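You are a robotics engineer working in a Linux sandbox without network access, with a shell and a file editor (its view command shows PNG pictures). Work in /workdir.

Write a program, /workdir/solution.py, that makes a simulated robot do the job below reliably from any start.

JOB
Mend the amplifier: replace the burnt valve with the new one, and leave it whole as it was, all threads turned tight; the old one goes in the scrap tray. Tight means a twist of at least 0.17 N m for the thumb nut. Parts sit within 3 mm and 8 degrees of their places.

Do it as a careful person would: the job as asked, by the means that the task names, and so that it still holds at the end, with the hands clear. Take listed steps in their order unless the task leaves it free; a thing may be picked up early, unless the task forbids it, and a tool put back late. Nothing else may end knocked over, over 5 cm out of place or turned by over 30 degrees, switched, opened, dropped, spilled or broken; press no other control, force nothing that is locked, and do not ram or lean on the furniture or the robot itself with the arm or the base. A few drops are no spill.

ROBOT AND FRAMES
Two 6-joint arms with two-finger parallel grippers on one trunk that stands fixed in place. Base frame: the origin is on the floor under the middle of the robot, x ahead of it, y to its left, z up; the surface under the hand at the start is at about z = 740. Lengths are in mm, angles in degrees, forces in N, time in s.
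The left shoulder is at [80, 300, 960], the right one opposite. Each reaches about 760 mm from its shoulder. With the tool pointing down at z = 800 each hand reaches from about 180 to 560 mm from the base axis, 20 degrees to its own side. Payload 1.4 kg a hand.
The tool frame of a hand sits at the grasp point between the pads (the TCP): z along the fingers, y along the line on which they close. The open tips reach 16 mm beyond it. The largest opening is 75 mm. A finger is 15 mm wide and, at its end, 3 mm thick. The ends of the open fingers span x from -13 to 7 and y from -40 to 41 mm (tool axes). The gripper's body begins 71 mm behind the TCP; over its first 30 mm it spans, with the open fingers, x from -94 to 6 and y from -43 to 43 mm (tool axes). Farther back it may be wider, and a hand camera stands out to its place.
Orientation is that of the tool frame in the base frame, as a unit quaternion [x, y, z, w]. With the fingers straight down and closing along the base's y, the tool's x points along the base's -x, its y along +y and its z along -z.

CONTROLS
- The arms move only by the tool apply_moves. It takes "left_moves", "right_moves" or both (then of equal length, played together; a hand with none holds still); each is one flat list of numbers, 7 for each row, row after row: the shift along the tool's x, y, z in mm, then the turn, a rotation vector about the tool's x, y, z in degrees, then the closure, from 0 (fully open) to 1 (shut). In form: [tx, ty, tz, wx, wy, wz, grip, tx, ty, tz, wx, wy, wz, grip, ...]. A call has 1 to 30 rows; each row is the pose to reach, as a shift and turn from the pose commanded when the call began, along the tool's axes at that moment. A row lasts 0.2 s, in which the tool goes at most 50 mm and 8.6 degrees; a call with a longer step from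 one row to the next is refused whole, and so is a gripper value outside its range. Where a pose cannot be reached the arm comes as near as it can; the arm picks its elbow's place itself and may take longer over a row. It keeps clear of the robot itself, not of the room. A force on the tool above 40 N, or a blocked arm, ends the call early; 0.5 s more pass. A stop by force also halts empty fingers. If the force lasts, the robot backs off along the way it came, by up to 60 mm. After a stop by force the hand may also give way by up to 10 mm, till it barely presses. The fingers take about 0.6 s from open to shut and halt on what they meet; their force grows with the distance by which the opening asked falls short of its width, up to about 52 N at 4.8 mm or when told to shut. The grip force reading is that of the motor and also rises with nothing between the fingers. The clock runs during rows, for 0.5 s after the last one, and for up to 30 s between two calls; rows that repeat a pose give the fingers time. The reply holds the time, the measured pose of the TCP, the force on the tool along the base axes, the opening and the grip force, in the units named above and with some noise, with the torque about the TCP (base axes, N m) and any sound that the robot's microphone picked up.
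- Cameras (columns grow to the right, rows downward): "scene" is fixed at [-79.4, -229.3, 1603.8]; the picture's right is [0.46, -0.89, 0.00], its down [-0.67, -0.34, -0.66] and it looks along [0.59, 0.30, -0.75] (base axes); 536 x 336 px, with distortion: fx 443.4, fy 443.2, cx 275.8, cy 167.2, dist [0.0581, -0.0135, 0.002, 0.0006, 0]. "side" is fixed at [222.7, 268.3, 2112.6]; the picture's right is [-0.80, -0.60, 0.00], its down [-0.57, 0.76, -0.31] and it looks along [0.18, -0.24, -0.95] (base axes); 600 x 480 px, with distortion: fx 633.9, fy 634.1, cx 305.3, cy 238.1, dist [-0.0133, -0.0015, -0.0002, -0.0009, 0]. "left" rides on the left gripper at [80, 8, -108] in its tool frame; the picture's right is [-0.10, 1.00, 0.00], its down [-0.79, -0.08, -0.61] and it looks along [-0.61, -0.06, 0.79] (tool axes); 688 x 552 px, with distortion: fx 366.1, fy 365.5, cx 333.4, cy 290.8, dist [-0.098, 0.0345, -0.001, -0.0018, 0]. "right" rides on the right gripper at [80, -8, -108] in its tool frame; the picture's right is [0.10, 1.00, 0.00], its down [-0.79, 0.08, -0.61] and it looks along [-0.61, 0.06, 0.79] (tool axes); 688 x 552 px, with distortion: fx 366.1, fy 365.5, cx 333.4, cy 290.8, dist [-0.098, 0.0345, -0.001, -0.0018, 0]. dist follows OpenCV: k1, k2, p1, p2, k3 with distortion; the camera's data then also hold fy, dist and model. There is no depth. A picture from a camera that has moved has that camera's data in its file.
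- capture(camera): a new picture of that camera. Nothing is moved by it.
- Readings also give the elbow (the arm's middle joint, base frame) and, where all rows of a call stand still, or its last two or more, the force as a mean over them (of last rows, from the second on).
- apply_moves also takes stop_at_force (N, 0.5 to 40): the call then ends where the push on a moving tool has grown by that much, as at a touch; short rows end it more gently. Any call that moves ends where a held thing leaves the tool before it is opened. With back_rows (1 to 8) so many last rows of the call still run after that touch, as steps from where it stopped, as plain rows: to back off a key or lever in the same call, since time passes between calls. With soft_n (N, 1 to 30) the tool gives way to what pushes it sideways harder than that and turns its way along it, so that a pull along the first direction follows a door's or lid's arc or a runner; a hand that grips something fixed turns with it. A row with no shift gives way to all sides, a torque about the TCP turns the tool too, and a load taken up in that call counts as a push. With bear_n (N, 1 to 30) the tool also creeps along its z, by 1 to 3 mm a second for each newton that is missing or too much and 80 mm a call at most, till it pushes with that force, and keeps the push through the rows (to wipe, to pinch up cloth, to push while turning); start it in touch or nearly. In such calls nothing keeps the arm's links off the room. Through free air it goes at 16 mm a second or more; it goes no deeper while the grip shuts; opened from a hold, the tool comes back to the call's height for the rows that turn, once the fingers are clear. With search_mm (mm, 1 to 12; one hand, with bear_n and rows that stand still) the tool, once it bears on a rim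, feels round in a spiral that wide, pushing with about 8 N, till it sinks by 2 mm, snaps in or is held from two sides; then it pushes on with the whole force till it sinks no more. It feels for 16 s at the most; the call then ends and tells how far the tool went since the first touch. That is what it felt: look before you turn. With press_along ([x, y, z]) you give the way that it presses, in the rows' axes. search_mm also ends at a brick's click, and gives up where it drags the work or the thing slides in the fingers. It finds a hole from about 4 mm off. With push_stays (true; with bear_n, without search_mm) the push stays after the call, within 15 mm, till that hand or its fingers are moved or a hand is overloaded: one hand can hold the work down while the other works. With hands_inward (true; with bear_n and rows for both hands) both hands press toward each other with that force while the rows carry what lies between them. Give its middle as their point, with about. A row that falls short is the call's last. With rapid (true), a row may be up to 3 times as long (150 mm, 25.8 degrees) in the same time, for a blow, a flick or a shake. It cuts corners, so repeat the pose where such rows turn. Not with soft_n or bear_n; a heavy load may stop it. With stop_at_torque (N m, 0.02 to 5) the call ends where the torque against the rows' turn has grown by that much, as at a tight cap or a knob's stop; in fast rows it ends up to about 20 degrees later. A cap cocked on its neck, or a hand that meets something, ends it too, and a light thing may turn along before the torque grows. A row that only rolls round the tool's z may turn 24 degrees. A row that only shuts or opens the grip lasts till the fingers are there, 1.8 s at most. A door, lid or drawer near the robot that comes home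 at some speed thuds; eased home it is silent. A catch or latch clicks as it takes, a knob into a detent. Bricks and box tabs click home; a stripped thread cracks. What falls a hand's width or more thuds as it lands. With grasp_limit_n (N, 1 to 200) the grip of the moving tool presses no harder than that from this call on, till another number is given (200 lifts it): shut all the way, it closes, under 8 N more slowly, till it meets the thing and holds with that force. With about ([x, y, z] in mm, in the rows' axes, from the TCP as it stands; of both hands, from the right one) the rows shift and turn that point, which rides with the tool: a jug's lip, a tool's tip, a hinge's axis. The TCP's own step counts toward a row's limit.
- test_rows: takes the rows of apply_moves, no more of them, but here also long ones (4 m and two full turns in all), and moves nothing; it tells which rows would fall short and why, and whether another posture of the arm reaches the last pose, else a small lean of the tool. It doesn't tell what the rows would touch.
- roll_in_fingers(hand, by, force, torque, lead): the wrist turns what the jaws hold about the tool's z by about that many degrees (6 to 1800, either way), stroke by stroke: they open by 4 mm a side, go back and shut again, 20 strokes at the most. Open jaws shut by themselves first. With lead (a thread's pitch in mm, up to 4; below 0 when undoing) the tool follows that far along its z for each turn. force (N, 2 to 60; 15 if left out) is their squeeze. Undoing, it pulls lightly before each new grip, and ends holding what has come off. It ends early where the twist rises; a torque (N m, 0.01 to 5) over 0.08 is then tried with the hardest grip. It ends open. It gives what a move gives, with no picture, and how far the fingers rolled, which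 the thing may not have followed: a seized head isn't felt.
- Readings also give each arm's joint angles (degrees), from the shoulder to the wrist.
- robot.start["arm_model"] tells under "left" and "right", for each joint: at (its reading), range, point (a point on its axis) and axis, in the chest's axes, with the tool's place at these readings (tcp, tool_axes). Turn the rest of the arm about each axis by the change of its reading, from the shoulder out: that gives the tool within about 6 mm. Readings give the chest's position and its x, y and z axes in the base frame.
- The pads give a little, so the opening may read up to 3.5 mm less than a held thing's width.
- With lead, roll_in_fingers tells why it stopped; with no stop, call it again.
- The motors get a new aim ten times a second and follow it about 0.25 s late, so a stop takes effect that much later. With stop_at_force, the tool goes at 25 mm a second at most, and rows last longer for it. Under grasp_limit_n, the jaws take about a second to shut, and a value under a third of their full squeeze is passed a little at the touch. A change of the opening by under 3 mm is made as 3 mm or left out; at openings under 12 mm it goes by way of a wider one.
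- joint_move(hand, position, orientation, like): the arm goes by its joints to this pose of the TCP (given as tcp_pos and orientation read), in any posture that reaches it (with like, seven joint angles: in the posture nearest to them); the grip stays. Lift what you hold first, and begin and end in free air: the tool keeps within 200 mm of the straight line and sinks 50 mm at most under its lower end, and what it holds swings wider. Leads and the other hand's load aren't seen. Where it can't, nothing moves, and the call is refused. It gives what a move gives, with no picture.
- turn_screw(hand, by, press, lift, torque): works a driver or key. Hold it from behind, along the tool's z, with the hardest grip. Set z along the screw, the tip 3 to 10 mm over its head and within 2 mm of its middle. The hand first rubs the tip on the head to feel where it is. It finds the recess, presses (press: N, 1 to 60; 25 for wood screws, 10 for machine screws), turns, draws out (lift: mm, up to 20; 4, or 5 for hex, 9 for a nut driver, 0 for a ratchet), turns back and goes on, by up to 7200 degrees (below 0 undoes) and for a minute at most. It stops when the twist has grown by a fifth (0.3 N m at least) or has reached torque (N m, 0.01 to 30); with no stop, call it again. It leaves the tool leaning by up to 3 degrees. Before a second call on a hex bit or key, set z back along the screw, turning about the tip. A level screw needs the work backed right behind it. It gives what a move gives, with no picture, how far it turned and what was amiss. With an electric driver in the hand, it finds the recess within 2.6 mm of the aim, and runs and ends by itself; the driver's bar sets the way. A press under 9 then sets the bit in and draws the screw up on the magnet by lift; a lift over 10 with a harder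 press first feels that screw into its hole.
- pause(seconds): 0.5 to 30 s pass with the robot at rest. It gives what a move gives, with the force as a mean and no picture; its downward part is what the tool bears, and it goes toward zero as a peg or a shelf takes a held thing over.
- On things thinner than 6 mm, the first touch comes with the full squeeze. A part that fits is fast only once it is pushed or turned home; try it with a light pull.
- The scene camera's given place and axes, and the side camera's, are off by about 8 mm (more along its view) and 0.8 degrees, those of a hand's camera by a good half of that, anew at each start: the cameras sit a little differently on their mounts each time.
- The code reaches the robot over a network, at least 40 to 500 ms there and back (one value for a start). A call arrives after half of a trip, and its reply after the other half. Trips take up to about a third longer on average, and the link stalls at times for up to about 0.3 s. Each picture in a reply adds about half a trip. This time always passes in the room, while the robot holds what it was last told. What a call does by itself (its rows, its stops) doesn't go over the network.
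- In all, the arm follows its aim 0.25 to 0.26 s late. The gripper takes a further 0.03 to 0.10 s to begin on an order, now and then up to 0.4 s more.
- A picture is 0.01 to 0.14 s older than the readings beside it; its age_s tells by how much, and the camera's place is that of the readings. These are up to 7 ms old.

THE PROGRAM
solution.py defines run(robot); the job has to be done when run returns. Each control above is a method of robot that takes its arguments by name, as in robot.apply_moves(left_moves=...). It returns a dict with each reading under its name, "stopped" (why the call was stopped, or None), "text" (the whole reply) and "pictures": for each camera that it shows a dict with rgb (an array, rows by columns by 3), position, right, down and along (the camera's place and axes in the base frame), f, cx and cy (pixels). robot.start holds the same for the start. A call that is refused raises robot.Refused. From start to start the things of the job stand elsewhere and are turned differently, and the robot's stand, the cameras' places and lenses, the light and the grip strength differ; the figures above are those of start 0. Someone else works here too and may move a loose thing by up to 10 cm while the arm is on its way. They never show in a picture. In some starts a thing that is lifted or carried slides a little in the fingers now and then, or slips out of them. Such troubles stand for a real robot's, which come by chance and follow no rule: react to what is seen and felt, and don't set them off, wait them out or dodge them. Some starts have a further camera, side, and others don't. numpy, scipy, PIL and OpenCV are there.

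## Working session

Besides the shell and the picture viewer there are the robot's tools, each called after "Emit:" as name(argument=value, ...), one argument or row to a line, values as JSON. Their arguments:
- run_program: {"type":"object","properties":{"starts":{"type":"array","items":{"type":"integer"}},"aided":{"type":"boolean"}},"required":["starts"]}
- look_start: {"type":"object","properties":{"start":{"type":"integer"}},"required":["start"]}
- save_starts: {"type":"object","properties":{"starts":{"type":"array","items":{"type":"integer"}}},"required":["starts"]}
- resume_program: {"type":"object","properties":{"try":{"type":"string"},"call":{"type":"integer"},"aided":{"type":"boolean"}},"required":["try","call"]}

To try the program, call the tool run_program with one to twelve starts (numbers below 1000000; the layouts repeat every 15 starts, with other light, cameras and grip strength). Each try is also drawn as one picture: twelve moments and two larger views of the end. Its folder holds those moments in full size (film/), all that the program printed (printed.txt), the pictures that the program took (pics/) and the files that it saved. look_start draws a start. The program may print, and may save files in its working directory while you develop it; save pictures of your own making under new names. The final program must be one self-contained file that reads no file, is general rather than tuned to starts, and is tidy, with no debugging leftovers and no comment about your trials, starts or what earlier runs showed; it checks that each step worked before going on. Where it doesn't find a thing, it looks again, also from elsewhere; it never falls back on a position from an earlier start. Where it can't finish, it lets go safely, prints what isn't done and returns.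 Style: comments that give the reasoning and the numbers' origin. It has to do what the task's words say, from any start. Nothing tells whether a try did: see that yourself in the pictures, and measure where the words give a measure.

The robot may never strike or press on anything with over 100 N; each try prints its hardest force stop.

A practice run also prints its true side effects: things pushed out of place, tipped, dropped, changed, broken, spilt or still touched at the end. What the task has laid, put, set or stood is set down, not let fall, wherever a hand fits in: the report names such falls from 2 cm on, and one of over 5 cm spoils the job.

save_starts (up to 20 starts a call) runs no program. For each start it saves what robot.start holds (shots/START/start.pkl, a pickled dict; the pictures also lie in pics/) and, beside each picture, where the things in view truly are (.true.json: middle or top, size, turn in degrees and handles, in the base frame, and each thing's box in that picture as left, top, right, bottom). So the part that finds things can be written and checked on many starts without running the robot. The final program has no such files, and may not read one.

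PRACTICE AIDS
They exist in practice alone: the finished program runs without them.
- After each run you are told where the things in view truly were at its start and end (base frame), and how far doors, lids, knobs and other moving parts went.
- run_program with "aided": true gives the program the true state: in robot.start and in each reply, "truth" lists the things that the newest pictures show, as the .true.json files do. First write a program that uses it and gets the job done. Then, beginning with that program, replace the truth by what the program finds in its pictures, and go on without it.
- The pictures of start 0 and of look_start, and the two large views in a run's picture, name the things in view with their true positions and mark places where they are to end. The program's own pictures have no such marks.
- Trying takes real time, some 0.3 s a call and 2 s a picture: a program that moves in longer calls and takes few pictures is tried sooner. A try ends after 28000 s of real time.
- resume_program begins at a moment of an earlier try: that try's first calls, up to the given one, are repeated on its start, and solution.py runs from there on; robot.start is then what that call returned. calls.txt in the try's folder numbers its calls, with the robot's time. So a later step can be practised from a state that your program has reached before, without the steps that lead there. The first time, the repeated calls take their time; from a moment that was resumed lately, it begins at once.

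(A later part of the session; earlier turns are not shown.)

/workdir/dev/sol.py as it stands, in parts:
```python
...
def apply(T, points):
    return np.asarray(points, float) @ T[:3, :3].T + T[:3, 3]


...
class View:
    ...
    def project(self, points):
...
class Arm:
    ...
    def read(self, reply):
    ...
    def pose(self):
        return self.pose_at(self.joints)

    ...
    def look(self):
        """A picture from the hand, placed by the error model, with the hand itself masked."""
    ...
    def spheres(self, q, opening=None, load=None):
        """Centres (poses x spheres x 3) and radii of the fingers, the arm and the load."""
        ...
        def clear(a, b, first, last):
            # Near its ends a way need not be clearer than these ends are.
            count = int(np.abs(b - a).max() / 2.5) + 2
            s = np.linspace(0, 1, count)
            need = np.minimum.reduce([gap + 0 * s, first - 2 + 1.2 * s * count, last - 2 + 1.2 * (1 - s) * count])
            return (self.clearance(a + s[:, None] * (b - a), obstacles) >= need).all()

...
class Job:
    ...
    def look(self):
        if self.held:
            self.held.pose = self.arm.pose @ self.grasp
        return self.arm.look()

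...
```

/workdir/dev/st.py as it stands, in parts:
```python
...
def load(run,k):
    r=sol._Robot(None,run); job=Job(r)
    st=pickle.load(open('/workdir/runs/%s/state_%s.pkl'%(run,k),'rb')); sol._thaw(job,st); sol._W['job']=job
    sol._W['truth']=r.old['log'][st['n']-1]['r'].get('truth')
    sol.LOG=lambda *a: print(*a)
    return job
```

```bash
cd /workdir; cat src/55_valves.py; sed -n 20,50p src/20_vision.py; cat dev/wrap.py; cat dev/exp.py; cat dev/exp.txt
```

```text
    def survey(self):
        self.find(self.stand, self.tray, self.new)

    # -- the valves
    # The new valve lies on the table.  No grip that reaches it there fits between the other valves, so
    # it is taken aslant, stood in the block, and taken again from above.

    @staticmethod
    def valve_holds(pitches, heights, depths=(8,)):
        """Rows of grips across a valve's glass, in all turns about it, and the figures of each row.
        At pitch 0 the fingers point along the valve to its foot; its axis passes the tool at z = depth."""
        figures = np.array([(p, h, d) for p in pitches for h in heights for d in depths], float)
        holds = [tool_at(h * UP, attitude(0, p), (-2, 0, d)) for p, h, d in figures]
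        return turned(np.eye(4), 6) @ np.array(holds)[:, None], figures.T

    def lying_holds(self, valve):
        """Grips from above on a valve that lies on or leans against something, and their costs."""
        pitches = [*range(-140, -59, 10), *range(55, 126, 10), *(() if valve.is_level(valve.pose) else range(-45, 46, 15))]
        holds, (_, height, depth) = self.valve_holds(pitches, (9, 30, 42, 54), (8, 11, 14))
        holds = holds[:, np.abs((valve.pose @ holds)[0, :, 2, 1]) < 0.65].reshape(-1, 1, 4, 4)
        return holds, np.repeat((depth - 8) / 25 + np.abs(height - 30) / 200, len(holds) // len(depth))

    def upending_hold(self):
        holds, (pitch, _, _) = self.valve_holds((-60, -52, -45, 53, 59, 65), (42, 54))
        # With a pitch below 0 the camera looks along the valve and sees little of its foot.
        return self.best_hold(self.new, holds, 0.25 * (pitch < 0), turned(self.hole, 6), (30, 25))

    def lay_out_valve(self):
        """Lay the new valve in the open, if possible turned so that it can be upended."""
        valve, out = self.new, self.outward(self.amp[:, 3])
        self.note_bare(self.view_of(apply(self.room, (-60, -190, TABLE)), reach=(260, 360)))
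        places = np.array([lying(*apply(self.room, (x, y, 0))[:2], out + yaw)
                           for x in range(-300, 130, 20) for y in range(-260, -80, 20) for yaw in range(0, 360, 20)])
        places = self.rng.permutation(places[self.free_places(valve, places) > 25])
        if not len(places):
            raise Trouble("no room for the new valve")
        upending = self.valve_holds([59], [54])[0][0]
        costs = np.clip(0.7 - self.rate(places @ upending[(places[0] @ upending)[:, 2, 2].argmin()], valve, 30), 0, 0.7)
        some = np.r_[np.argsort(costs, kind="stable")[:50], np.arange(len(places))[-30:]]
        # It may be laid down rolled a little, as the grip needs.
        rolls = np.array([0, -15, 15, -30, 30])
        places = places[some, None] @ np.array([placed(0, 0, roll) for roll in rolls])
        costs = costs[some, None] + np.abs(rolls) / 200
        self.fetch(valve, *self.lying_holds(valve), places, costs, 25)
        self.check_grasp()
        self.set_down(self.best_place(valve, self.grasp, places, 30, costs)[1])

    def pick_lying_valve(self):
        for _ in range(4):
            if self.on_table(self.new):
                self.locate(self.new)
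            merit, hold = self.upending_hold()
            if merit > 0.3 and self.on_table(self.new):
                self.pick(self.new, hold, 50)
                self.rise(30)
                self.check_grasp()
                return
            self.lay_out_valve()
        raise Trouble("the new valve can't be upended")

    def stand_valve(self):
        valve = self.new
        if self.seated(valve, self.hole):
            return self.confirm(valve, 2, 0)
        if self.held:    # after a failed try it may sit askew in the fingers
            self.put_down()
        self.pick_lying_valve()
        seat = self.best_place(valve, self.grasp, turned(self.hole, 4), 25)[1]
        self.travel(raised(seat, SPIGOT + 20) @ inv(self.grasp))
        self.arm.line(raised(seat, SPIGOT + 7) @ inv(self.grasp), step=3)
        found = self.match(self.check_grasp(), [self.stand], [1.5, 1.5, 0.8, 0.2, 0.2, 1], self.hole[:3, 3])
        seat = frame(apply(found.motion if found else np.eye(4), self.hole[:3, 3]), seat[:3, :3])
        self.insert(seat, PINS, (0, 0, -PINS))
        self.lower(seat)
        self.let_go()
        valve.pose = seat
        self.back_off()
        self.unseen[:] = True
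        self.confirm(valve, 1.5, 0)

    def tray_places(self):
        """Poses of a valve in the tray, as flat as may be, and what its fall from each of them costs."""
        places, falls = [], []
        for tilt in (55, 65, 75, 85):
            for yaw in (-36, -18, 0, 18, 36, 144, 162, 180, 198, 216):
                for spare in (1, 7):
                    # The lower edge of the base is lowest; the middle comes to rest 16 mm above the floor.
                    height = 32 * np.cos(np.radians(tilt)) + 15.5 * np.sin(np.radians(tilt)) + spare
                    R = rot(z=90 + yaw) @ rot(y=tilt)
                    middle = (TRAY_FLOOR + height) * UP - heading(90 + yaw) * (4 + 32 * (1 - np.sin(np.radians(tilt))))
                    places.append(self.tray.pose @ tool_at(middle, R, VALVE_MIDDLE))
                    falls.append(height - 15.5 + abs(wrap(2 * yaw)) / 20)
        return turned(places, 12), np.array(falls)[:, None] / 30

    def pulling_hold(self):
        holds, (pitch, _, _) = self.valve_holds(range(-35, 56, 10), (46, 56))
        places, costs = self.tray_places()
        return self.best_hold(self.old, holds, np.abs(pitch - 12) / 500, places, (30, 30), costs)

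    def pull_valve(self):
        valve, arm = self.old, self.arm
        merit, hold = self.pulling_hold()
        if merit < -0.9:
            raise Trouble("no grip on the burnt valve")
        self.pick(valve, hold, 35, turn=0.1)
        seat = valve.pose
        for force in range(4, 33, 3):
            self.press(-force)
            self.rise(4, step=2)
            LOG("  pull", force, motion_of(arm.pose @ self.grasp @ inv(seat), seat[:3, 3]), arm.reply[arm.hand + "_contact_force"], arm.opening, TRUE(self, valve))
            if self.height_over(seat) > 7:
                break
        else:
            raise Trouble("the burnt valve doesn't come out")
        self.press(-valve.weight)
        arm.line(raised(seat, 35) @ inv(self.grasp), step=4, learn=False)
        self.check_grasp()

    def tray_is_filled(self):
        """Under 5 % of the empty tray's floor are dark and not yellow; a burnt valve makes that 20 %."""
        self.locate(self.tray)
        view = self.look()
        pixels = view.project(apply(self.tray.pose, np.mgrid[-34:35:1, -56:57:1, 755:756].reshape(3, -1).T))
        colours = view.sample(view.smooth, pixels)[view.shows(pixels)]
        if len(colours) < 0.7 * len(pixels):
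            raise Trouble("the tray is hidden")
        light, (_, red, green) = colours[:, :2].mean(1), features(colours).T
        share = np.mean((light < 0.75 * np.percentile(light, 60)) & (green - red < 0.3))
        LOG("  tray filled", share, len(colours))
        SHOW("tray", view, None)
        return share > 0.1

    def scrap_valve(self):
        valve = self.old
        if self.scrapped:
            return
        if not self.held:
            self.locate(self.tray)
            if self.seated(valve, self.socket):
                self.pull_valve()
            else:
                self.fetch(valve, *self.lying_holds(valve), *self.tray_places(), 35)
        places, costs = self.tray_places()
        place = self.best_place(valve, self.grasp, places, 30, costs)[1]
        LOG("  tray place", between(place[:3, 2], UP), apply(inv(self.tray.pose), apply(place, VALVE_MIDDLE)))
        self.set_down(place)
        LOG("  scrapped", TRUE(self, valve))
        self.lose(valve)
        self.regain()
        if not self.scrapped:
            raise Trouble("the burnt valve is not in the tray")

    def note_line(self, view, seen_pose):
        """Turn the new valve's model so that its line is where the picture shows it."""
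        angle, shown = white_line(view, seen_pose)
        self.unseen &= ~shown
        if angle is not None:
            self.new.pose = self.new.pose @ placed(0, 0, angle)
            LOG("  line noted", TRUE(self, self.new))
        return angle is not None

    def find_line(self):
        """Look at the standing valve from the sides that the arm can reach, till its line shows."""
        valve, seen = self.new, None
        if self.unseen.sum() < 20:
            self.unseen[:] = True
        for _ in range(4):
            def worth(eyes):
                gain = (sides_shown(valve.pose, eyes) & self.unseen).sum(1)
                return (gain >= 15) * (gain + aslant(valve, eyes))
            try:
                view = self.view_of(apply(valve.pose, (0, 0, 15)), valve, (140, 200), worth)
            except Trouble:
                break
            seen = bool(seen)
            if found := self.match(view, [valve], [2, 2, 1, 0.2, 0.2, 0], valve.pose[:3, 3]):
                valve.pose, seen = found.motion @ valve.pose, True
                if self.note_line(view, valve.pose):
                    self.unseen[:] = True
                    return True
        if seen is False:
            self.unseen[:] = True
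            raise Trouble("the new valve is not where it should be", valve)
        # Till it is seen, take it to be in the middle of the hidden side.
        angle = round(np.degrees(np.angle(self.unseen @ np.exp(1j * np.radians(np.arange(360))))))
        valve.pose, self.unseen = valve.pose @ placed(0, 0, angle), np.roll(self.unseen, -angle)
        return False

    def turn_valve(self):
        """Turn the standing valve's line toward the robot, as far as the arm can in one go."""
        valve, arm = self.new, self.arm
        holds, (pitch, _, _) = self.valve_holds(range(0, 61, 10), (54,))
        holds, costs = holds.reshape(-1, 1, 4, 4), np.repeat(pitch / 300, holds.shape[1])
        seat, wanted = valve.pose, wrap(self.outward(valve.pose[:, 3]) - 90 - bearing(valve.pose[:2, 0]))
        for angle in np.sign(wanted) * np.arange(min(abs(wanted), 120), 0, -20):
            way = np.array([seat @ placed(0, 0, a) for a in np.linspace(0, angle, 12)])
            merit = self.rate(way[[0, 4, 8, 11], None, None] @ holds, valve, 5).min(0)[:, 0] - costs
            if merit.max() > 0.1:
                LOG("  turn", wanted, angle, merit.max())
                self.pick(valve, holds[merit.argmax(), 0], 20, turn=0)
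                seat = valve.pose
                arm.follow([seat @ placed(0, 0, a, 1) @ inv(self.grasp) for a in np.linspace(0, angle, 24)], learn=False)
                self.lower(seat)
                self.let_go()
                valve.pose = seat @ placed(0, 0, angle)
                return self.back_off()
        raise Trouble("the new valve can't be turned")

    def pick_standing_valve(self):
        holds, (pitch, _, _) = self.valve_holds(range(-10, 51, 10), (48, 56))
        # It is best if the camera sees the line, and if the fingers point along the valve.
        line = np.abs(wrap(np.arange(0, 360, 6) - 90))
        costs = (np.abs(pitch - 15)[:, None] / 200 + np.clip(line - 40, 0, 30) / 100).ravel()
        for _ in range(7):
            if self.find_line():
                merit, hold = self.best_hold(self.new, holds.reshape(-1, 1, 4, 4), costs, self.socket[None], (25, 30))
                if merit > 0.1:
                    self.pick(self.new, hold, 50, turn=0)
                    return self.rise(25, step=4)
            self.turn_valve()
        raise Trouble("no grip on the new valve that brings its line to the dot")

    def fit_valve(self):
        valve, arm = self.new, self.arm
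        if self.fitted:
            return
        if not (self.seated(valve, self.hole) or self.seated(valve, self.socket)):
            self.stand_valve()
        self.pick_standing_valve()
        self.check_grasp()
        self.travel(raised(self.socket, SPIGOT + 20) @ inv(self.grasp))
        arm.line(raised(self.socket, SPIGOT + 9) @ inv(self.grasp), step=3)
        view = self.check_grasp()
        if self.note_line(view, self.seen_pose):
            self.take(valve)
        seat = raised(self.near_chassis(view, SOCKET * UP), SOCKET)
        self.insert(seat, PINS, (0, 0, -PINS), keyed=True)
        # It clicks at about 20 N, and at that the glass creeps in any but the hardest grip.
        arm.heard = ""
        arm.grip(55)
        for force in (8, 15, 20, 24, 27):
            self.push(force)
            LOG("  push", force, motion_of(arm.pose @ self.grasp @ inv(seat), seat[:3, 3]), arm.reply[arm.hand + "_contact_force"], arm.opening, TRUE(self, valve))
            if "snap" in arm.heard or "click" in arm.heard:
                break
        else:
            raise Trouble("the new valve doesn't click")
        self.let_go()
        valve.pose, self.fitted = seat, True
        self.back_off()
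    """Log brightness, red over green, green over blue: their steps don't depend on light or cast."""
    r, g, b = np.moveaxis(np.log(np.asarray(rgb, np.float32) + 12), -1, 0)
    return np.stack([0.3 * (r + g), 1.6 * (r - g), 1.2 * (g - b)], -1)


def face_steps():
    """The step of the features across an edge between any two faces.  Cameras blur hue more than
    brightness, so only half of the change in hue shows at the edge itself."""
    faces = np.reshape(list(COLOURS.values()), (-1, 3)).astype(float)
    middle, change = (faces[:, None] + faces) / 2, faces[:, None] - faces
    light = change @ (0.3, 0.59, 0.11)
    change = light[..., None] + 0.5 * (change - light[..., None])
    return 5 * (features(middle + change / 10) - features(middle - change / 10))


FACE_STEPS = face_steps()
FACE_INDEX = {name: 2 * i for i, name in enumerate(COLOURS)}


class View:
    """A picture with its camera; pose is the camera's frame (right, down, along)."""

    def __init__(self, picture):
        self.rgb = picture["rgb"]
        self.height, self.width = self.rgb.shape[:2]
        self.K = np.array([[picture["f"], 0, picture["cx"]],
                           [0, picture.get("fy", picture["f"]), picture["cy"]], [0, 0, 1]])
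        self.dist = np.array(picture.get("dist", np.zeros(5)), float)
        u, _, v = np.linalg.svd(np.c_[picture["right"], picture["down"], picture["along"]])
        self.pose = frame(picture["position"], u @ v)
        self.hidden = np.zeros((self.height, self.width), np.uint8)


# ======== development wrapper
import pickle as _pk, os as _os, time as _time, traceback as _tb
np.set_printoptions(precision=2, suppress=True, linewidth=200)
_W = dict(n=0, quiet=False, t=0, f=None, shown=0, truth=None)
def LOG(*a):
    if _W["f"] is None: _W["f"] = open("log.txt", "w")
    a = [round(float(x), 2) if isinstance(x, (float, np.floating)) else x for x in a]
    import builtins; builtins.print("[%d %.0fs]" % (_W["n"], _W["t"]), *a, file=_W["f"], flush=True)
def TRUTH(name):
    return [t for t in _W["truth"] or [] if name in t["name"]]
def MINE(job):
    if "M" not in _W:
        c = [t for t in job.robot.start["truth"] if t["name"] == "valve cage"][0]
        M = job.room @ inv(placed(*c["centre"][:2], c["yaw"]))
        if not job.things: return M
        _W["M"] = M
    return _W["M"]
def TRUE(job, thing):
    """truth minus belief of a thing's centre, and both tilts"""
    name, centre = {"cage": ("valve cage", (0, 0, 860)), "nut": ("thumb nut", (0, 0, 7))}.get(thing.name, (thing.name, (0, 0, 32)))
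    pose = job.arm.pose @ job.grasp if job.held is thing else thing.pose
    ts = [t for t in _W["truth"] or [] if name in t["name"] and "centre" in t]
    if not ts: return None
    off = lambda t: apply(MINE(job), t["centre"]) - apply(pose, centre)
    t = min(ts, key=lambda t: norm(off(t)))
    return "off %s z %d tilt %s/%.1f yaw %d/%d" % (off(t).round(1), t["centre"][2], t.get("tilt"), between(pose[:3, 2], UP), t["yaw"], bearing(pose[:2, 0]))
def SHOW(tag, view, found, *more):
    im = cv2.LUT(view.rgb[..., ::-1].copy(), (255 * (np.arange(256) / 255) ** .7).astype(np.uint8))
    cv2.drawContours(im, cv2.findContours(view.hidden, cv2.RETR_LIST, cv2.CHAIN_APPROX_SIMPLE)[0], -1, (120, 60, 0), 1)
    for f in (found,) + more:
        if f:
            for p, w, s in zip(view.project(apply(f.motion, f.outline.points)), f.weights, f.seen):
                if s: cv2.circle(im, tuple(np.int32(p * 16)), 10, (0, 255, 0) if w > .25 else (255, 0, 255), -1, cv2.LINE_AA, 4)
    _os.makedirs("dbg", exist_ok=True); _W["shown"] += 1
    if found:
        px = view.project(apply(found.motion, found.outline.points)); c = (px.min(0) + px.max(0)) / 2; h = max((px.max(0) - px.min(0)).max() / 2 + 25, 60); k = 230 / h
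        z = cv2.warpAffine(cv2.LUT(view.rgb[..., ::-1].copy(), (255 * (np.arange(256) / 255) ** .7).astype(np.uint8)), np.array([[k, 0, (h - c[0]) * k], [0, k, (h - c[1]) * k]]), (460, 460), flags=cv2.INTER_CUBIC)
        for p, w, s in zip((px - c + h) * k, found.weights, found.seen):
            if s: cv2.circle(z, tuple(np.int32(p * 16)), 16, (0, 255, 0) if w > .25 else (255, 0, 255), -1, cv2.LINE_AA, 4)
        cv2.putText(z, "%d %s %.2f" % (_W["n"], tag, found.quality), (3, 14), 0, .5, (0, 255, 255)); cv2.imwrite("dbg/z%04d_%03d.jpg" % (_W["n"], _W["shown"]), z, [1, 93])
    cv2.imwrite("dbg/%04d_%03d_%s.jpg" % (_W["n"], _W["shown"], tag), im, [1, 93])
def _watch(job, r):
    import copy
    arm = copy.copy(job.arm); arm.read(r); pose = arm.pose; last = _W.setdefault("last", {})
    for t in r["truth"]:
        if "centre" not in t or t["name"] == "leaflet": continue
        c = apply(MINE(job), t["centre"]).round(1); name = t["name"]
        near = norm(c - pose[:3, 3]) < (90 if "cage" in name else 60)
        mine = job.held is not None and job.held.name in name and near
        if name == "thumb nut":
            mine = mine and norm(c - pose[:3, 3]) < 25
            if mine: name = "held nut"
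            else:
                old = last.setdefault("nuts", [])
                if len(old) > 1 and not near and not any(norm(c - o) < 9 for o in old): LOG("EVENT nut at", c, "tilt", t.get("tilt"))
                old.append(c) if not any(norm(c - o) < 2 for o in old) else None
                continue
        rel = apply(inv(pose), c)
        if name in last:
            n, c0, rel0, mine0, near0, t0 = last[name]
            if mine and mine0 and _W["n"] - n < 4:
                if norm(rel - rel0) > 3 and arm.closure == 1: LOG("EVENT slide", name, (rel - rel0).round(1), "z", c[2], "tilt", t0.get("tilt"), t.get("tilt"))
            elif name != "held nut" and not mine0 and not mine and norm(c - c0) > (12 if near or near0 else 3): LOG("EVENT moved", name, c0, c, t0.get("yaw"), t.get("yaw"), "since", n, "hand", pose[:3, 3].round())
            elif name != "held nut" and mine0 and not mine and norm(c - c0) > 19: LOG("EVENT fell", name, c0, c, t.get("tilt"))
        last[name] = (_W["n"], c, rel, mine, near, t)
class _Done(BaseException): pass
class _Robot:
    def __init__(s, robot, replay=None):
        s.robot, s.log = robot, []
        s.old = _pk.load(open("/workdir/runs/%s/log.pkl" % replay, "rb")) if replay else None
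        s.start = s.old["start"] if replay else robot.start
        s.Refused = robot.Refused if robot else RuntimeError
        _W["truth"] = s.start.get("truth")
    def __getattr__(s, name):
        def call(**kw):
            _W["n"] += 1
            if s.robot is None:
                if _W["n"] > len(s.old["log"]): raise _Done()
                e = s.old["log"][_W["n"] - 1]
                if e["name"] != name: LOG("replay differs", e["name"], name); raise _Done()
                r = e["r"]
            else:
                try: r = getattr(s.robot, name)(**kw)
                except s.Refused as x: r = dict(refused=str(x))
            s.log.append(dict(name=name, kw=kw, r=r))
            if "refused" in r: LOG("REFUSED", name, r["refused"]); raise s.Refused(r["refused"])
            _W["t"] = r.get("time", _W["t"]); _W["truth"] = r.get("truth", _W["truth"])
            x = [l for l in r["text"].split("\n") if not l.startswith(("left_", "right_", "chest", "time", "taken")) and "joints allow" not in l]
            if x: LOG("  TEXT", name, x)
            if "left_tcp_pos" in r and r.get("truth") and _W.get("job") and _W["job"].things: _watch(_W["job"], r)
            return r
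        return call
def _freeze(job):
    seen = {}
    def f(x):
        if isinstance(x, (Arm, Thing)):
            if id(x) not in seen:
                seen[id(x)] = None
                seen[id(x)] = (type(x).__name__, {k: f(v) for k, v in x.__dict__.items() if k not in ("robot", "fixed_edges")})
            return ("@", id(x))
        if isinstance(x, Exception): return None
        if isinstance(x, list): return [f(v) for v in x]
        if isinstance(x, dict): return {k: f(v) for k, v in x.items() if k != "pictures"}
        return x
    return dict(job=f({k: v for k, v in job.__dict__.items() if k != "robot"}), seen=seen, n=_W["n"])
def _thaw(job, st):
    objs = {i: Arm(job.robot, d["hand"]) if c == "Arm" else Thing(d["name"], d["pose"]) for i, (c, d) in st["seen"].items()}
    def f(x):
        if isinstance(x, tuple) and len(x) == 2 and isinstance(x[0], str) and x[0] == "@": return objs[x[1]]
        if isinstance(x, list): return [f(v) for v in x]
        if isinstance(x, dict): return {k: f(v) for k, v in x.items()}
        return x
    for i, (c, d) in st["seen"].items():
        if c == "Arm": d.setdefault("sure", True)
    for i, (c, d) in st["seen"].items(): objs[i].__dict__.update({k: f(v) for k, v in d.items() if c == "Arm" or k not in MODELS[d["name"]]})
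    for o in objs.values():
        if isinstance(o, Arm):
            o.robot = job.robot
            if o.sent is None: o.sent, o.sure = o.q, False
    job.__dict__.update(f(st["job"])); _W["n"] = st["n"]
_run, _attempt, _look = run, Job.attempt, Job.look
def _save(job, tag):
    _pk.dump(dict(_freeze(job), k=_W["k"]), open("state_%s.pkl" % tag, "wb"))
def _marked_look(job):
    if "k" in _W: _save(job, "c%d" % _W["n"])
    return _look(job)
Job.look = _marked_look
_retrieve = Job.retrieve
def _marked_retrieve(job, thing):
    if "k" in _W: job.lose(thing); _save(job, "r%d" % _W["n"])
    return _retrieve(job, thing)
Job.retrieve = _marked_retrieve
def run(robot, replay=REPLAY, first=UPTO):
    if replay and "," in replay:
        i = [x.split("_")[1] for x in replay.split(",")].index(_os.path.basename(_os.getcwd()).split("_")[1])
        replay, first = replay.split(",")[i], (str(first).split(",") * 20)[i]
    r = _Robot(robot, replay); t = _time.time()
    S = dict(k=-1, begin=0)
    def attempt(job, name, step, *args, **kw):
        S["k"] += 1; k = S["k"]
        if k == 0:
            _W["job"] = job
            if replay and str(first) != "0":
                st = _pk.load(open("/workdir/runs/%s/state_%s.pkl" % (replay, first), "rb"))
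                _thaw(job, st); r.log = r.old["log"][:_W["n"]]; S["begin"] = st["k"] if "k" in st else int(first)
                _W["truth"] = r.log[-1]["r"].get("truth")
        if k < S["begin"]: return True
        if k >= LAST: raise _Done()
        _W["k"] = k; _save(job, k); LOG("STEP", k, name, "call", _W["n"], "real", _time.time() - t)
        if "_hook" in globals(): _hook(job, k)
        return _attempt(job, name, step, *args, **kw)
    Job.attempt = attempt
    def _print(*a):
        import sys, builtins
        x = sys.exc_info()[1]
        if isinstance(x, Trouble): LOG("TROUBLE", x, [f.name for f in _tb.extract_tb(x.__traceback__)][1:])
        elif x: LOG("CRASH", _tb.format_exc())
        else: LOG("PRINT", *a)
        builtins.print(*a)
    globals()["print"] = _print
    try: _run(r)
    except _Done: LOG("replay ends")
    except Trouble as x: print(x)
    except Exception: LOG(_tb.format_exc()); print(_tb.format_exc()[-600:])
    finally:
        LOG("real time", _time.time() - t)
        if robot: _pk.dump(dict(start=r.start, log=r.log), open("log.pkl", "wb"))


# ======== experiment: let things fall on purpose
import os as _os
_E = dict(k=None, left=None, rng=np.random.default_rng(int(_os.path.basename(_os.getcwd()).split("start")[-1])))
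_RANGE = {3: (40, 330), 4: (30, 280), 5: (30, 280), 6: (130, 420), 7: (45, 380), 8: (40, 330), 11: (120, 430), 12: (30, 280), 13: (30, 280)}
_STEPS = eval(open("/workdir/dev/exp.txt").read())[int(_os.path.basename(_os.getcwd()).split("start")[-1])]
def _hook(job, k):
    _E["left"] = None
    if k in _STEPS:
        _E["left"] = _STEPS[k] or _E["rng"].uniform(*_RANGE[k]); LOG("EXP will drop after", _E["left"])
_send = Arm.send
def _dropping_send(self, aims, **options):
    if self.load and _E["left"] is not None and self.closure == 1:
        path = [self.aim]
        for a in aims:
            n = int(norm((forward(self.hand, a) - forward(self.hand, path[-1]))[:3, 3]) / 8) + 1
            path += list(np.linspace(path[-1], a, n + 1)[1:])
        far = np.cumsum(norm(np.diff(forward(self.hand, np.array(path))[:, :3, 3], axis=0), axis=1))
        if far[-1] > _E["left"] and far[-1] > 14:
            i = int(np.searchsorted(far, _E["left"])) + 1; _E["left"] = None
            _send(self, path[1:i + 1:2] + [path[i]])
            load, self.load = self.load, []
            job = _W["job"]; LOG("EXP drops", job.held.name, apply(inv(job.amp), apply(self.pose @ job.grasp, job.held.middle)))
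            self.open_to(60); _send(self, [self.aim] * 5); self.grip(30); self.load = load
            self.aim, self.sent, self.sure = self.q, self.q, False
            t = [t for t in _W["truth"] or [] if job.held.name in t["name"] and "centre" in t]
            LOG("EXP fell", [(apply(inv(job.amp), apply(MINE(job), x["centre"])).round(), x.get("tilt")) for x in t])
            raise Trouble("dropped on purpose")
        if far[-1] > 14: _E["left"] -= far[-1]
    return _send(self, aims, **options)
Arm.send = _dropping_send
{45:{3:0,4:0,6:0}, 46:{5:0,7:0,11:0}, 47:{4:0,8:0,12:0}, 48:{3:0,7:0,13:0}, 49:{5:0,6:0,8:0}, 51:{7:0,11:0,12:0}}
```

```bash
cd /workdir/dev; cat crop.py; cat st.py; ls ../runs | tail -30; cat ev.sh
```

```text
"""crop.py RUN name half call... -> v/a.png : crops round the true thing (needs state_c<call-1>.pkl)"""
from st import *
ims=[];run=None
for a in sys.argv[1:]:
    if '_start' in a: run=a;log=pickle.load(open(f'/workdir/runs/{run}/log.pkl','rb'));continue
    n,x,y,z,h=map(float,a.split(','));n=int(n)
    job=load(run,'c%d'%(n-1));arm=job.arm
    v=View(log['log'][n-1]['r']['pictures'][arm.hand]);v.pose=arm.camera_pose(arm.joints,arm.errors)
    p=apply(job.amp,(x,y,z));c=v.project(p[None])[0];k=230/(h*366/norm(p-v.eye))
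    im=cv2.LUT(v.rgb[...,::-1].copy(),(255*(np.arange(256)/255)**.7).astype(np.uint8))
    z=cv2.warpAffine(im,np.array([[k,0,230-c[0]*k],[0,k,230-c[1]*k]]),(460,460),flags=cv2.INTER_CUBIC)
    cv2.putText(z,'%s %d px%s eye%s'%(run[-2:],n,c.round(),apply(inv(job.amp),v.eye).round()),(3,14),0,.45,(0,255,255));ims.append(z)
c=min(4,len(ims))
while len(ims)%c: ims.append(0*ims[0])
cv2.imwrite('/workdir/v/a.png',np.vstack([np.hstack(ims[i:i+c]) for i in range(0,len(ims),c)]))
"""load(RUN,K) -> job restored from a checkpoint (offline)"""
import sys,pickle,os
sys.path.insert(0,'/workdir/dev')
os.makedirs('/workdir/off',exist_ok=True); os.chdir('/workdir/off')
import sol
from sol import *
def load(run,k):
    r=sol._Robot(None,run); job=Job(r)
    st=pickle.load(open('/workdir/runs/%s/state_%s.pkl'%(run,k),'rb')); sol._thaw(job,st); sol._W['job']=job
    sol._W['truth']=r.old['log'][st['n']-1]['r'].get('truth')
    sol.LOG=lambda *a: print(*a)
    return job
032_start3
032_start7
032_start8
033_start11
034_start11
035_start1
036_start15
036_start16
036_start18
036_start19
036_start22
036_start26
037_start13
037_start14
037_start19
037_start22
037_start26
037_start27
038_start13
038_start14
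038_start19
038_start22
038_start26
038_start27
039_start45
039_start46
039_start47
039_start48
039_start49
039_start51
#!/bin/bash
for d in /workdir/runs/$1*; do echo "== $(basename $d)"; grep -e TROUBLE -e CRASH -e "EVENT [nmf]" -e retrieved -e "EXP [df]" $2 $d/log.txt | sed "s/np.float64//g; s/array//g; s/  */ /g; s/the arm stopped: stopped in//; s/; the commanded pose is now the measured one//; s/(the readings.*stop)//; s/'//g" | cut -c1-${W:-170}; done
```

```bash
cd /workdir; python3 dev/cl.py 039_start48 130-137; python3 dev/cl.py 039_start47 259-264; cat dev/cl.py
```

```text
130 apply 21 [ -3.5   5.3  11.5  46.8   1.2 122.1   0.5] p [470.5  25.5 914. ] F [-6.4  2.9 -2.3] 36.1 [ 33  49   0  49  72  74 -65] 
131 apply 2 [-3.3  1.3 -7.9 -1.6  0.1  0.1  1. ] p [471.   25.2 914.6] F [-1.3 -0.5 -0.2] 22.9 [ 33  49   0  49  72  74 -66] 
132 apply 23 [  -9.1   -3.5   -0.4  -45.8    0.6 -121.9    1. ] p [469.2  20.  916.7] F [-6.4  7.6 -2.8] 22.9 [ 37  50   0  47  73 111  66] 
133 apply 1 [ 0.  -0.   0.   0.  -0.   0.   0.5] p [469.3  18.9 924. ] F [-4.8  4.4 -1.7] 35.9 [ 37  50   0  46  75 111  66] 
134 apply 21 [ -2.6   5.3  13.6  46.7   1.2 122.1   0.5] p [466.2  21.  911. ] F [-2.7  3.  -2.3] 35.9 [ 37  49   0  49  72 110  63] stopped in row 3 (le
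[[ 0.2 -1.9 -4.8  2.8  0.3  3.5  0.5]
 [ 0.4 -3.4 -9.6  5.7  0.4  7.1  0.5]
 [-3.7 -0.9 -8.   7.9  0.3 13.3  0.5]
 [-6.2  0.8 -7.  10.3  0.1 19.7  0.5]
 [-6.4  1.3 -6.9 12.7 -0.1 26.4  0.5]] ["left joints allow a turn about the tool's z of: [190.0, -50.0]", 'stops so far: 1, the hardest at 40 N', 'stopped in row 3 (left hand): the force on the tool passed its limit at 40 N (the readings are from after the stop); the commanded pose is now the measured one']
135 joint 1 [0 0 0 0 0 0 0] p [466.6  21.4 911.1] F [ 1.3 -0.9  0.4] 35.9 [ 37  49   0  49  72 110  63] 
136 apply 1 [-0.6 -0.9 -1.2  0.4 -0.1 -0.2  0.5] p [466.4  21.1 911.2] F [ 3.1 -1.9  2.1] 35.9 [ 37  49   0  49  72 110  63] 
137 apply 1 [ 0.   0.   0.  -0.  -0.  -0.   0.5] p [466.5  21.1 911.3] F [ 6.3 -4.6  4.4] 35.9 [ 37  49   0  49  72 110  63] 
259 apply 22 [  -7.8   -9.    -0.1  -41.6    4.9 -112.7    1. ] p [ 529.3 -137.8  927.7] F [-6.6 -0.6 -1.2] 23.1 [ 17  52   0  41  76  72 -56] 
260 apply 5 [ -8.3   0.5 -19.4   0.6   0.6  -0.    1. ] p [ 529.4 -137.4  950.4] F [-8.8 -2.5 -3.6] 23.1 [ 17  54   0  32  83  72 -56] 
261 capture
262 apply 6 [-40.   90.6  57.9  -2.9  -5.2  19.1   1. ] p [ 517.7 -125.1  932.9] F [-7.9 -2.2 -2.1] 22.9 [ 19  52   0  40  78  72 -51] stopped in row 3 (ri
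[[-18.2  23.   18.4  -0.5  -1.8   6.1   1. ]
 [-31.6  52.   37.1  -1.4  -3.5  12.2   1. ]
 [-39.8  86.3  55.2  -2.7  -5.1  18.3   1. ]
 [-40.   90.6  57.9  -2.9  -5.2  19.1   1. ]
 [-40.   90.6  57.9  -2.9  -5.2  19.1   1. ]] ["right joints allow a turn about the tool's z of: [30.0, -60.0]", 'stops so far: 1, the hardest at 40 N', 'stopped in row 3 (right hand): the force on the tool passed its limit at 40 N (the readings are from after the stop); the commanded pose is now the measured one']
263 joint 1 [0 0 0 0 0 0 0] p [ 515.7 -126.5  932.4] F [3.  0.5 0.8] 22.9 [ 19  52   0  40  79  72 -52] 
264 apply 8 [ -5.   -0.1 -14.3  -0.5   0.4   0.1   1. ] p [ 518.5 -126.1  954.4] F [-8.5 -2.4 -3.3] 22.7 [ 19  55   0  30  85  72 -52] 
import pickle,sys,numpy as np
np.set_printoptions(precision=1,suppress=True,linewidth=200)
L=pickle.load(open('/workdir/runs/%s/log.pkl'%sys.argv[1],'rb'))['log']
for a in sys.argv[2:]:
  lo,hi=map(int,a.split('-'))
  for n in range(lo,hi+1):
    e=L[n-1];r=e['r'];kw=e['kw']
    if 'refused' in r: print(n,e['name'],r['refused'][:150]);continue
    if e['name']=='capture': print(n,'capture');continue
    h=kw.get('hand') or ('left' if 'left_moves' in kw else 'right');m=np.reshape(kw.get(h+'_moves',[0]*7),(-1,7))
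    print(n,e['name'][:5],len(m),m[-1],'p',np.array(r[h+'_tcp_pos']),'F',np.array(r[h+'_contact_force']),r[h+'_opening'],np.array(r[h+'_joint angles']).round().astype(int),(r['stopped'] or '')[:20])
    if r['stopped'] or 'out of reach' in r['text']: print(m[:5],[l[:260] for l in r['text'].split('\n') if not l.startswith(('left_','right_','chest','time'))])
```

```bash
cd /workdir; grep -l "out of reach" runs/03[6-9]*/log.txt; grep -h "meet the robot" runs/03[0-9]*/log.txt | cut -c1-330 | head -20; echo; grep -c "passed its limit" runs/03[0-9]*/log.txt | grep -v ":0"
```

```text
runs/039_start49/log.txt
[264 662s]   TEXT apply_moves ["left hand out of reach, approached as far as the arm can: row 5 (row 5: the arm would meet the robot's body; short by 4.0 mm and 1.0 degrees)"]
[670 1376s]   TEXT apply_moves ["left hand out of reach, approached as far as the arm can: row 8 (row 8: the arm would meet the robot's body; short by 7.0 mm and 6.0 degrees)"]
[677 1397s]   TEXT apply_moves ["left hand out of reach, approached as far as the arm can: row 7 (row 7: the arm would meet the robot's body; short by 7.0 mm and 6.0 degrees)"]
[684 1418s]   TEXT apply_moves ["left hand out of reach, approached as far as the arm can: row 5 (row 5: the arm would meet the robot's body; short by 6.0 mm and 3.0 degrees)"]
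[691 1438s]   TEXT apply_moves ["left hand out of reach, approached as far as the arm can: row 7 (row 7: the arm would meet the robot's body; short by 9.0 mm and 7.0 degrees)"]

runs/036_start19/log.txt:1
runs/039_start47/log.txt:2
runs/039_start48/log.txt:6
```

```bash
cd /workdir; grep -B3 "passed its limit" runs/036_start19/log.txt | cut -c1-250; cd dev; cat > t.py <<'E'
from st import *
L=pickle.load(open('/workdir/runs/039_start49/log.pkl','rb'))['log']
job=load('039_start49','5');arm=job.arm
for n in (264,670,677,684,691):
    arm.read(L[n-1]['r']); c,r=arm.spheres(arm.q); c=c[0]
    k=np.argsort(c[:,0]-r)[:5]
    print(n,arm.q.round(),arm.pose[:3,3].round(),[(int(i)-64,c[i].round().tolist(),int(r[i])) for i in k])
E
python3 t.py
```

```text
[320 769s]   spot cage None
[322 772s]   spot cage None
[324 776s]   spot cage None
[326 780s]   TEXT apply_moves ['stops so far: 1, the hardest at 40 N', 'stopped in row 4 (left hand): the force on the tool passed its limit at 40 N (the readings are from after the stop); the commanded pose is now the measured one']
264 [ 40. -46.  62.  58. -24. -37.] [204. 304. 918.] [(21, [-73.0, 191.0, 1141.0], 55), (22, [-17.0, 238.0, 1183.0], 38), (23, [28.0, 275.0, 1167.0], 38), (24, [76.0, 315.0, 1150.0], 38), (19, [121.0, 352.0, 1134.0], 45)]
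670 [-37. -39.  55.  56.   6.  19.] [196. 241. 917.] [(21, [-59.0, 388.0, 1164.0], 55), (22, [0.0, 343.0, 1205.0], 38), (23, [46.0, 308.0, 1188.0], 38), (24, [96.0, 271.0, 1170.0], 38), (15, [113.0, 320.0, 1001.0], 21)]
677 [-32. -22.  45.  57.   5.   1.] [215. 223. 923.] [(21, [-9.0, 342.0, 1204.0], 55), (22, [57.0, 300.0, 1236.0], 38), (23, [104.0, 270.0, 1213.0], 38), (15, [120.0, 271.0, 1018.0], 21), (24, [155.0, 238.0, 1188.0], 38)]
684 [-43. -28.  47.  60.  10.  10.] [198. 225. 930.] [(21, [-20.0, 372.0, 1191.0], 55), (22, [36.0, 320.0, 1229.0], 38), (23, [78.0, 281.0, 1209.0], 38), (24, [123.0, 239.0, 1188.0], 38), (15, [116.0, 292.0, 1025.0], 21)]
691 [-25. -24.  45.  57.   2.   1.] [222. 234. 927.] [(21, [-21.0, 337.0, 1200.0], 55), (22, [49.0, 304.0, 1235.0], 38), (23, [99.0, 280.0, 1214.0], 38), (15, [122.0, 277.0, 1018.0], 21), (24, [154.0, 254.0, 1191.0], 38)]
```

```bash
cd /workdir/dev; python3 crop.py 039_start49 226,-185,-121,750,35 228,-185,-121,750,35 039_start47 161,-91,-48,752,35 163,-91,-48,752,35 039_start45 164,184,-201,752,35 168,184,-201,752,35 2>&1 | tail -3; grep -n -e "EXP fell" -e "EVENT nut" -e "retrieved nut" ../runs/03[89]*/log.txt | sed "s/np.float64//g; s/array//g; s/  */ /g; s/..\/runs\///" | cut -c1-170 | head -50
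```

```text
038_start14/log.txt:275:[414 1014s] EVENT nut at [440.8 42.4 747. ] tilt 0
038_start14/log.txt:277:[416 1017s] EVENT nut at [438.9 57.4 747. ] tilt 0
038_start14/log.txt:296:[425 1036s] retrieved nut [-161.92 -166.32 750.09] off [ 0.3 -0.9 0.1] z 747 tilt 0/0.5 yaw -29/0
038_start19/log.txt:123:[175 449s] EVENT nut at [414.1 38.1 747. ] tilt 0
038_start22/log.txt:242:[393 891s] EVENT nut at [321.5 -88.9 747. ] tilt 0
038_start22/log.txt:244:[395 894s] EVENT nut at [305.4 -97.8 747. ] tilt 0
038_start22/log.txt:259:[404 908s] retrieved nut [ 28.02 -134.64 749.52] off [ 0.6 -1.1 0.5] z 747 tilt 0/0.3 yaw -30/-1
038_start27/log.txt:251:[507 1094s] EVENT nut at [316.6 421.1 747. ] tilt 0
039_start45/log.txt:41:[54 104s] EXP fell [(([-166., -193., 755.]), 93)]
039_start45/log.txt:110:[157 374s] EVENT nut at [ 152.3 -158. 752. ] tilt 90
039_start45/log.txt:606:[422 1061s] EXP fell [(([ 1., -192., 804.]), 0)]
039_start45/log.txt:897:[572 1397s] retrieved nut [-209.24 44.43 777.4 ] off [-150.2 66. -28.8] z 747 tilt 0/63.0 yaw -116/-23
039_start46/log.txt:135:[241 628s] EXP fell [(([-152., -104., 747.]), 0), (([ -72., -110., 747.]), 0)]
039_start46/log.txt:149:[249 645s] retrieved nut [-152.82 -104.39 750.4 ] off [-0.4 -1.4 0.1] z 747 tilt 0/8.9 yaw -135/-103
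039_start46/log.txt:192:[312 751s] EXP fell [(([ 19., -131., 755.]), 93)]
039_start46/log.txt:277:[415 957s] EXP fell [(([ 92., -161., 803.]), 0)]
039_start47/log.txt:77:[127 348s] EVENT nut at [ 486.3 -110.1 751. ] tilt 90
039_start47/log.txt:173:[163 448s] retrieved nut [-91.23 -47.77 752.73] off [-0.1 -2.7 0.8] z 751 tilt 90/44.8 yaw 24/-89
039_start47/log.txt:419:[393 981s] EXP fell [(([-180., -21., 792.]), 0)]
039_start48/log.txt:40:[45 94s] EXP fell [(([-159., 33., 766.]), 111)]
039_start48/log.txt:425:[365 818s] EXP fell [(([ 5., 190., 755.]), 93)]
039_start49/log.txt:126:[218 575s] EVENT nut at [355.5 417.5 750. ] tilt 40
039_start49/log.txt:127:[220 578s] EXP fell [(([-185., -121., 750.]), 46), (([208., -53., 747.]), 0)]
039_start49/log.txt:147:[228 593s] retrieved nut [-185.86 -121.35 750.82] off [ 2.8 -0.5 -3.3] z 750 tilt 46/135.3 yaw -147/-179
039_start49/log.txt:166:[257 643s] EXP fell [(([ 27., -244., 771.]), 90)]
039_start49/log.txt:256:[321 787s] EXP fell [(([ -31., -103., 755.]), 92)]
039_start51/log.txt:156:[266 655s] EXP fell [(([-238., 69., 759.]), 93)]
039_start51/log.txt:225:[375 855s] EXP fell [(([ 19., -148., 804.]), 0)]
039_start51/log.txt:268:[418 936s] EVENT nut at [417.9 -37.2 747. ] tilt 0
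039_start51/log.txt:269:[420 938s] EXP fell [(([-193., -108., 746.]), 0), (([ -86., -103., 746.]), 0)]
039_start51/log.txt:297:[431 961s] retrieved nut [ -85.7 -102.85 749.96] off [ 0.1 0.1 -0.1] z 747 tilt 0/0.2 yaw -34/0
```

View /workdir/v/a.png

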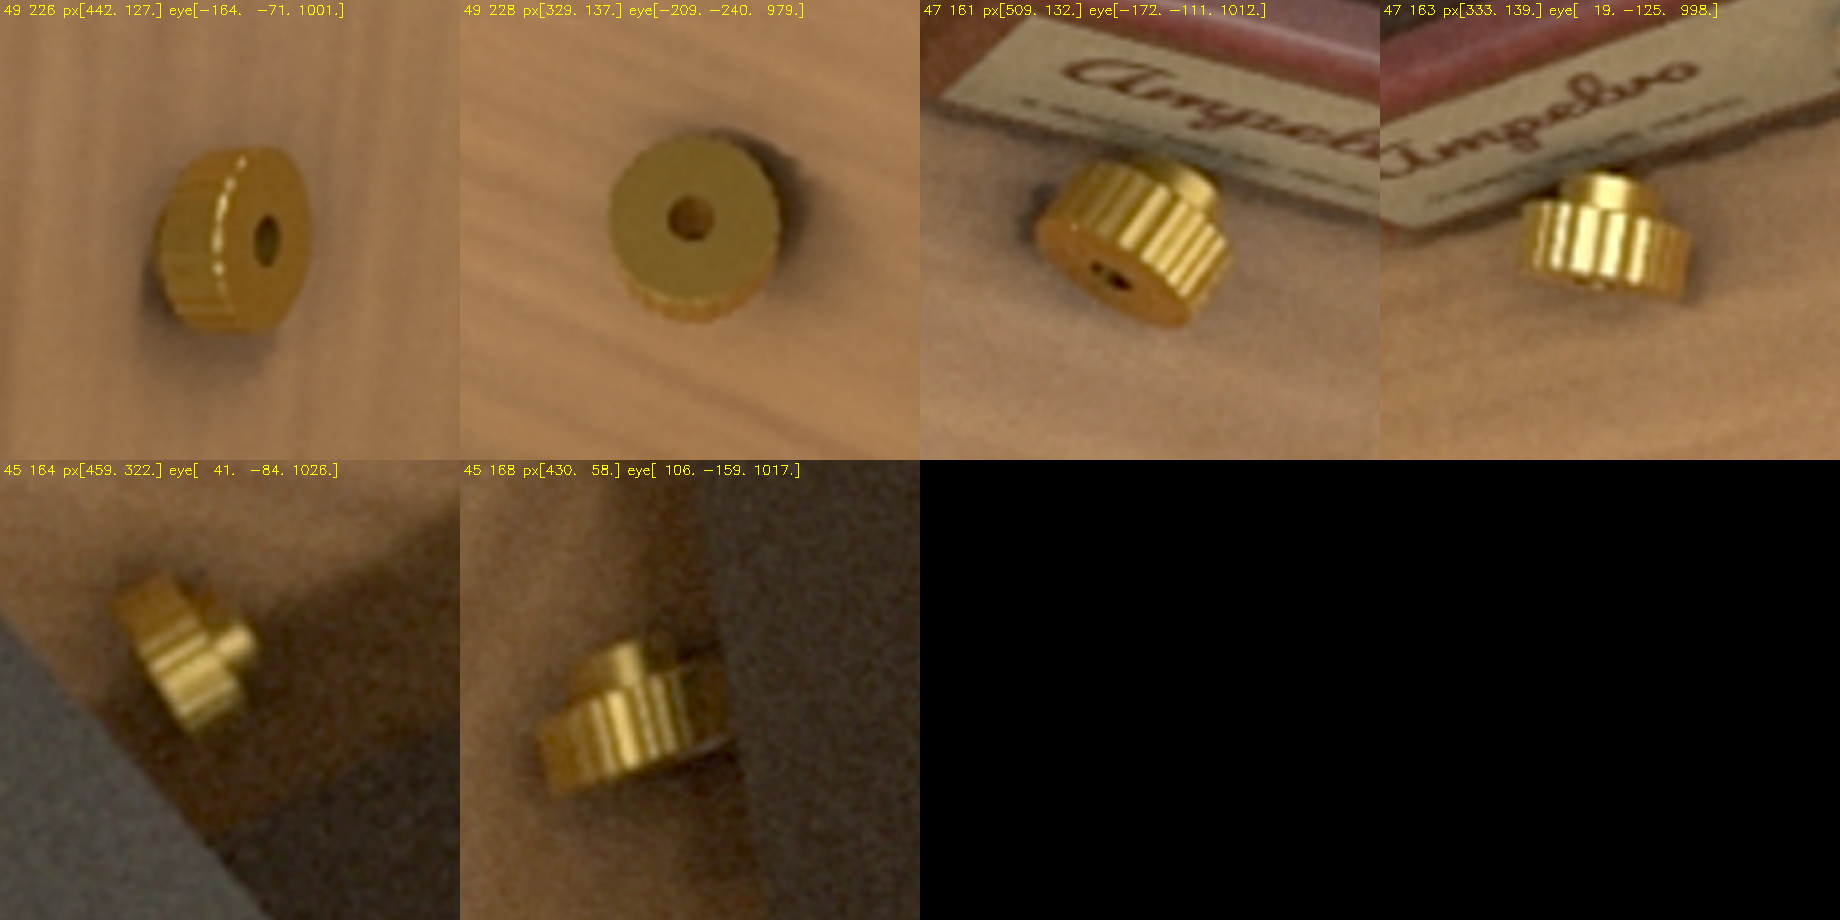

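```bash
cd /workdir/dev; cat > nutdata.py <<'E'
from st import *
S=[('039_start49',(226,228),(-185,-121,750),46),('039_start47',(161,163),(-91,-48,752),90),('039_start45',(164,168),(184,-201,752),90),('039_start46',(247,249),(-152,-104,750),0),('039_start51',(429,431),(-86,-103,750),0),('038_start14',(423,425),(-162,-166,750),0),('038_start22',(402,404),(28,-134,750),0)]
_L={}
def view(run,n):
    if run not in _L: _L.clear();_L[run]=pickle.load(open(f'/workdir/runs/{run}/log.pkl','rb'))['log']
    job=load(run,'c%d'%(n-1));arm=job.arm
    class R: capture=lambda s,camera:_L[run][n-1]['r']
    arm.robot=R();return job,arm.look()
E
cat > t.py <<'E'
from nutdata import *
ims=[]
for run,ns,p,t in S:
  for n in ns:
    job,v=view(run,n)
    P=apply(job.amp,p);c=v.project(P[None])[0];k=110/(32*366/norm(P-v.eye))
    f=v.features; m=np.median(f[v.hidden==0],0); f=f-m
    W=lambda im: cv2.warpAffine(im,np.array([[k,0,110-c[0]*k],[0,k,110-c[1]*k]]),(220,220),flags=cv2.INTER_LINEAR)
    g=lambda x: cv2.cvtColor(np.uint8(np.clip(x,0,1)*255),cv2.COLOR_GRAY2BGR)
    ims.append(np.vstack([W(cv2.LUT(v.rgb[...,::-1].copy(),(255*(np.arange(256)/255)**.7).astype(np.uint8))),W(g((f[...,2]-f[...,1])/0.6))]))
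cv2.imwrite('/workdir/v/a.png',np.vstack([np.hstack(ims[:7]),np.hstack(ims[7:])]))
E
python3 t.py
```

```text
(no output)
```

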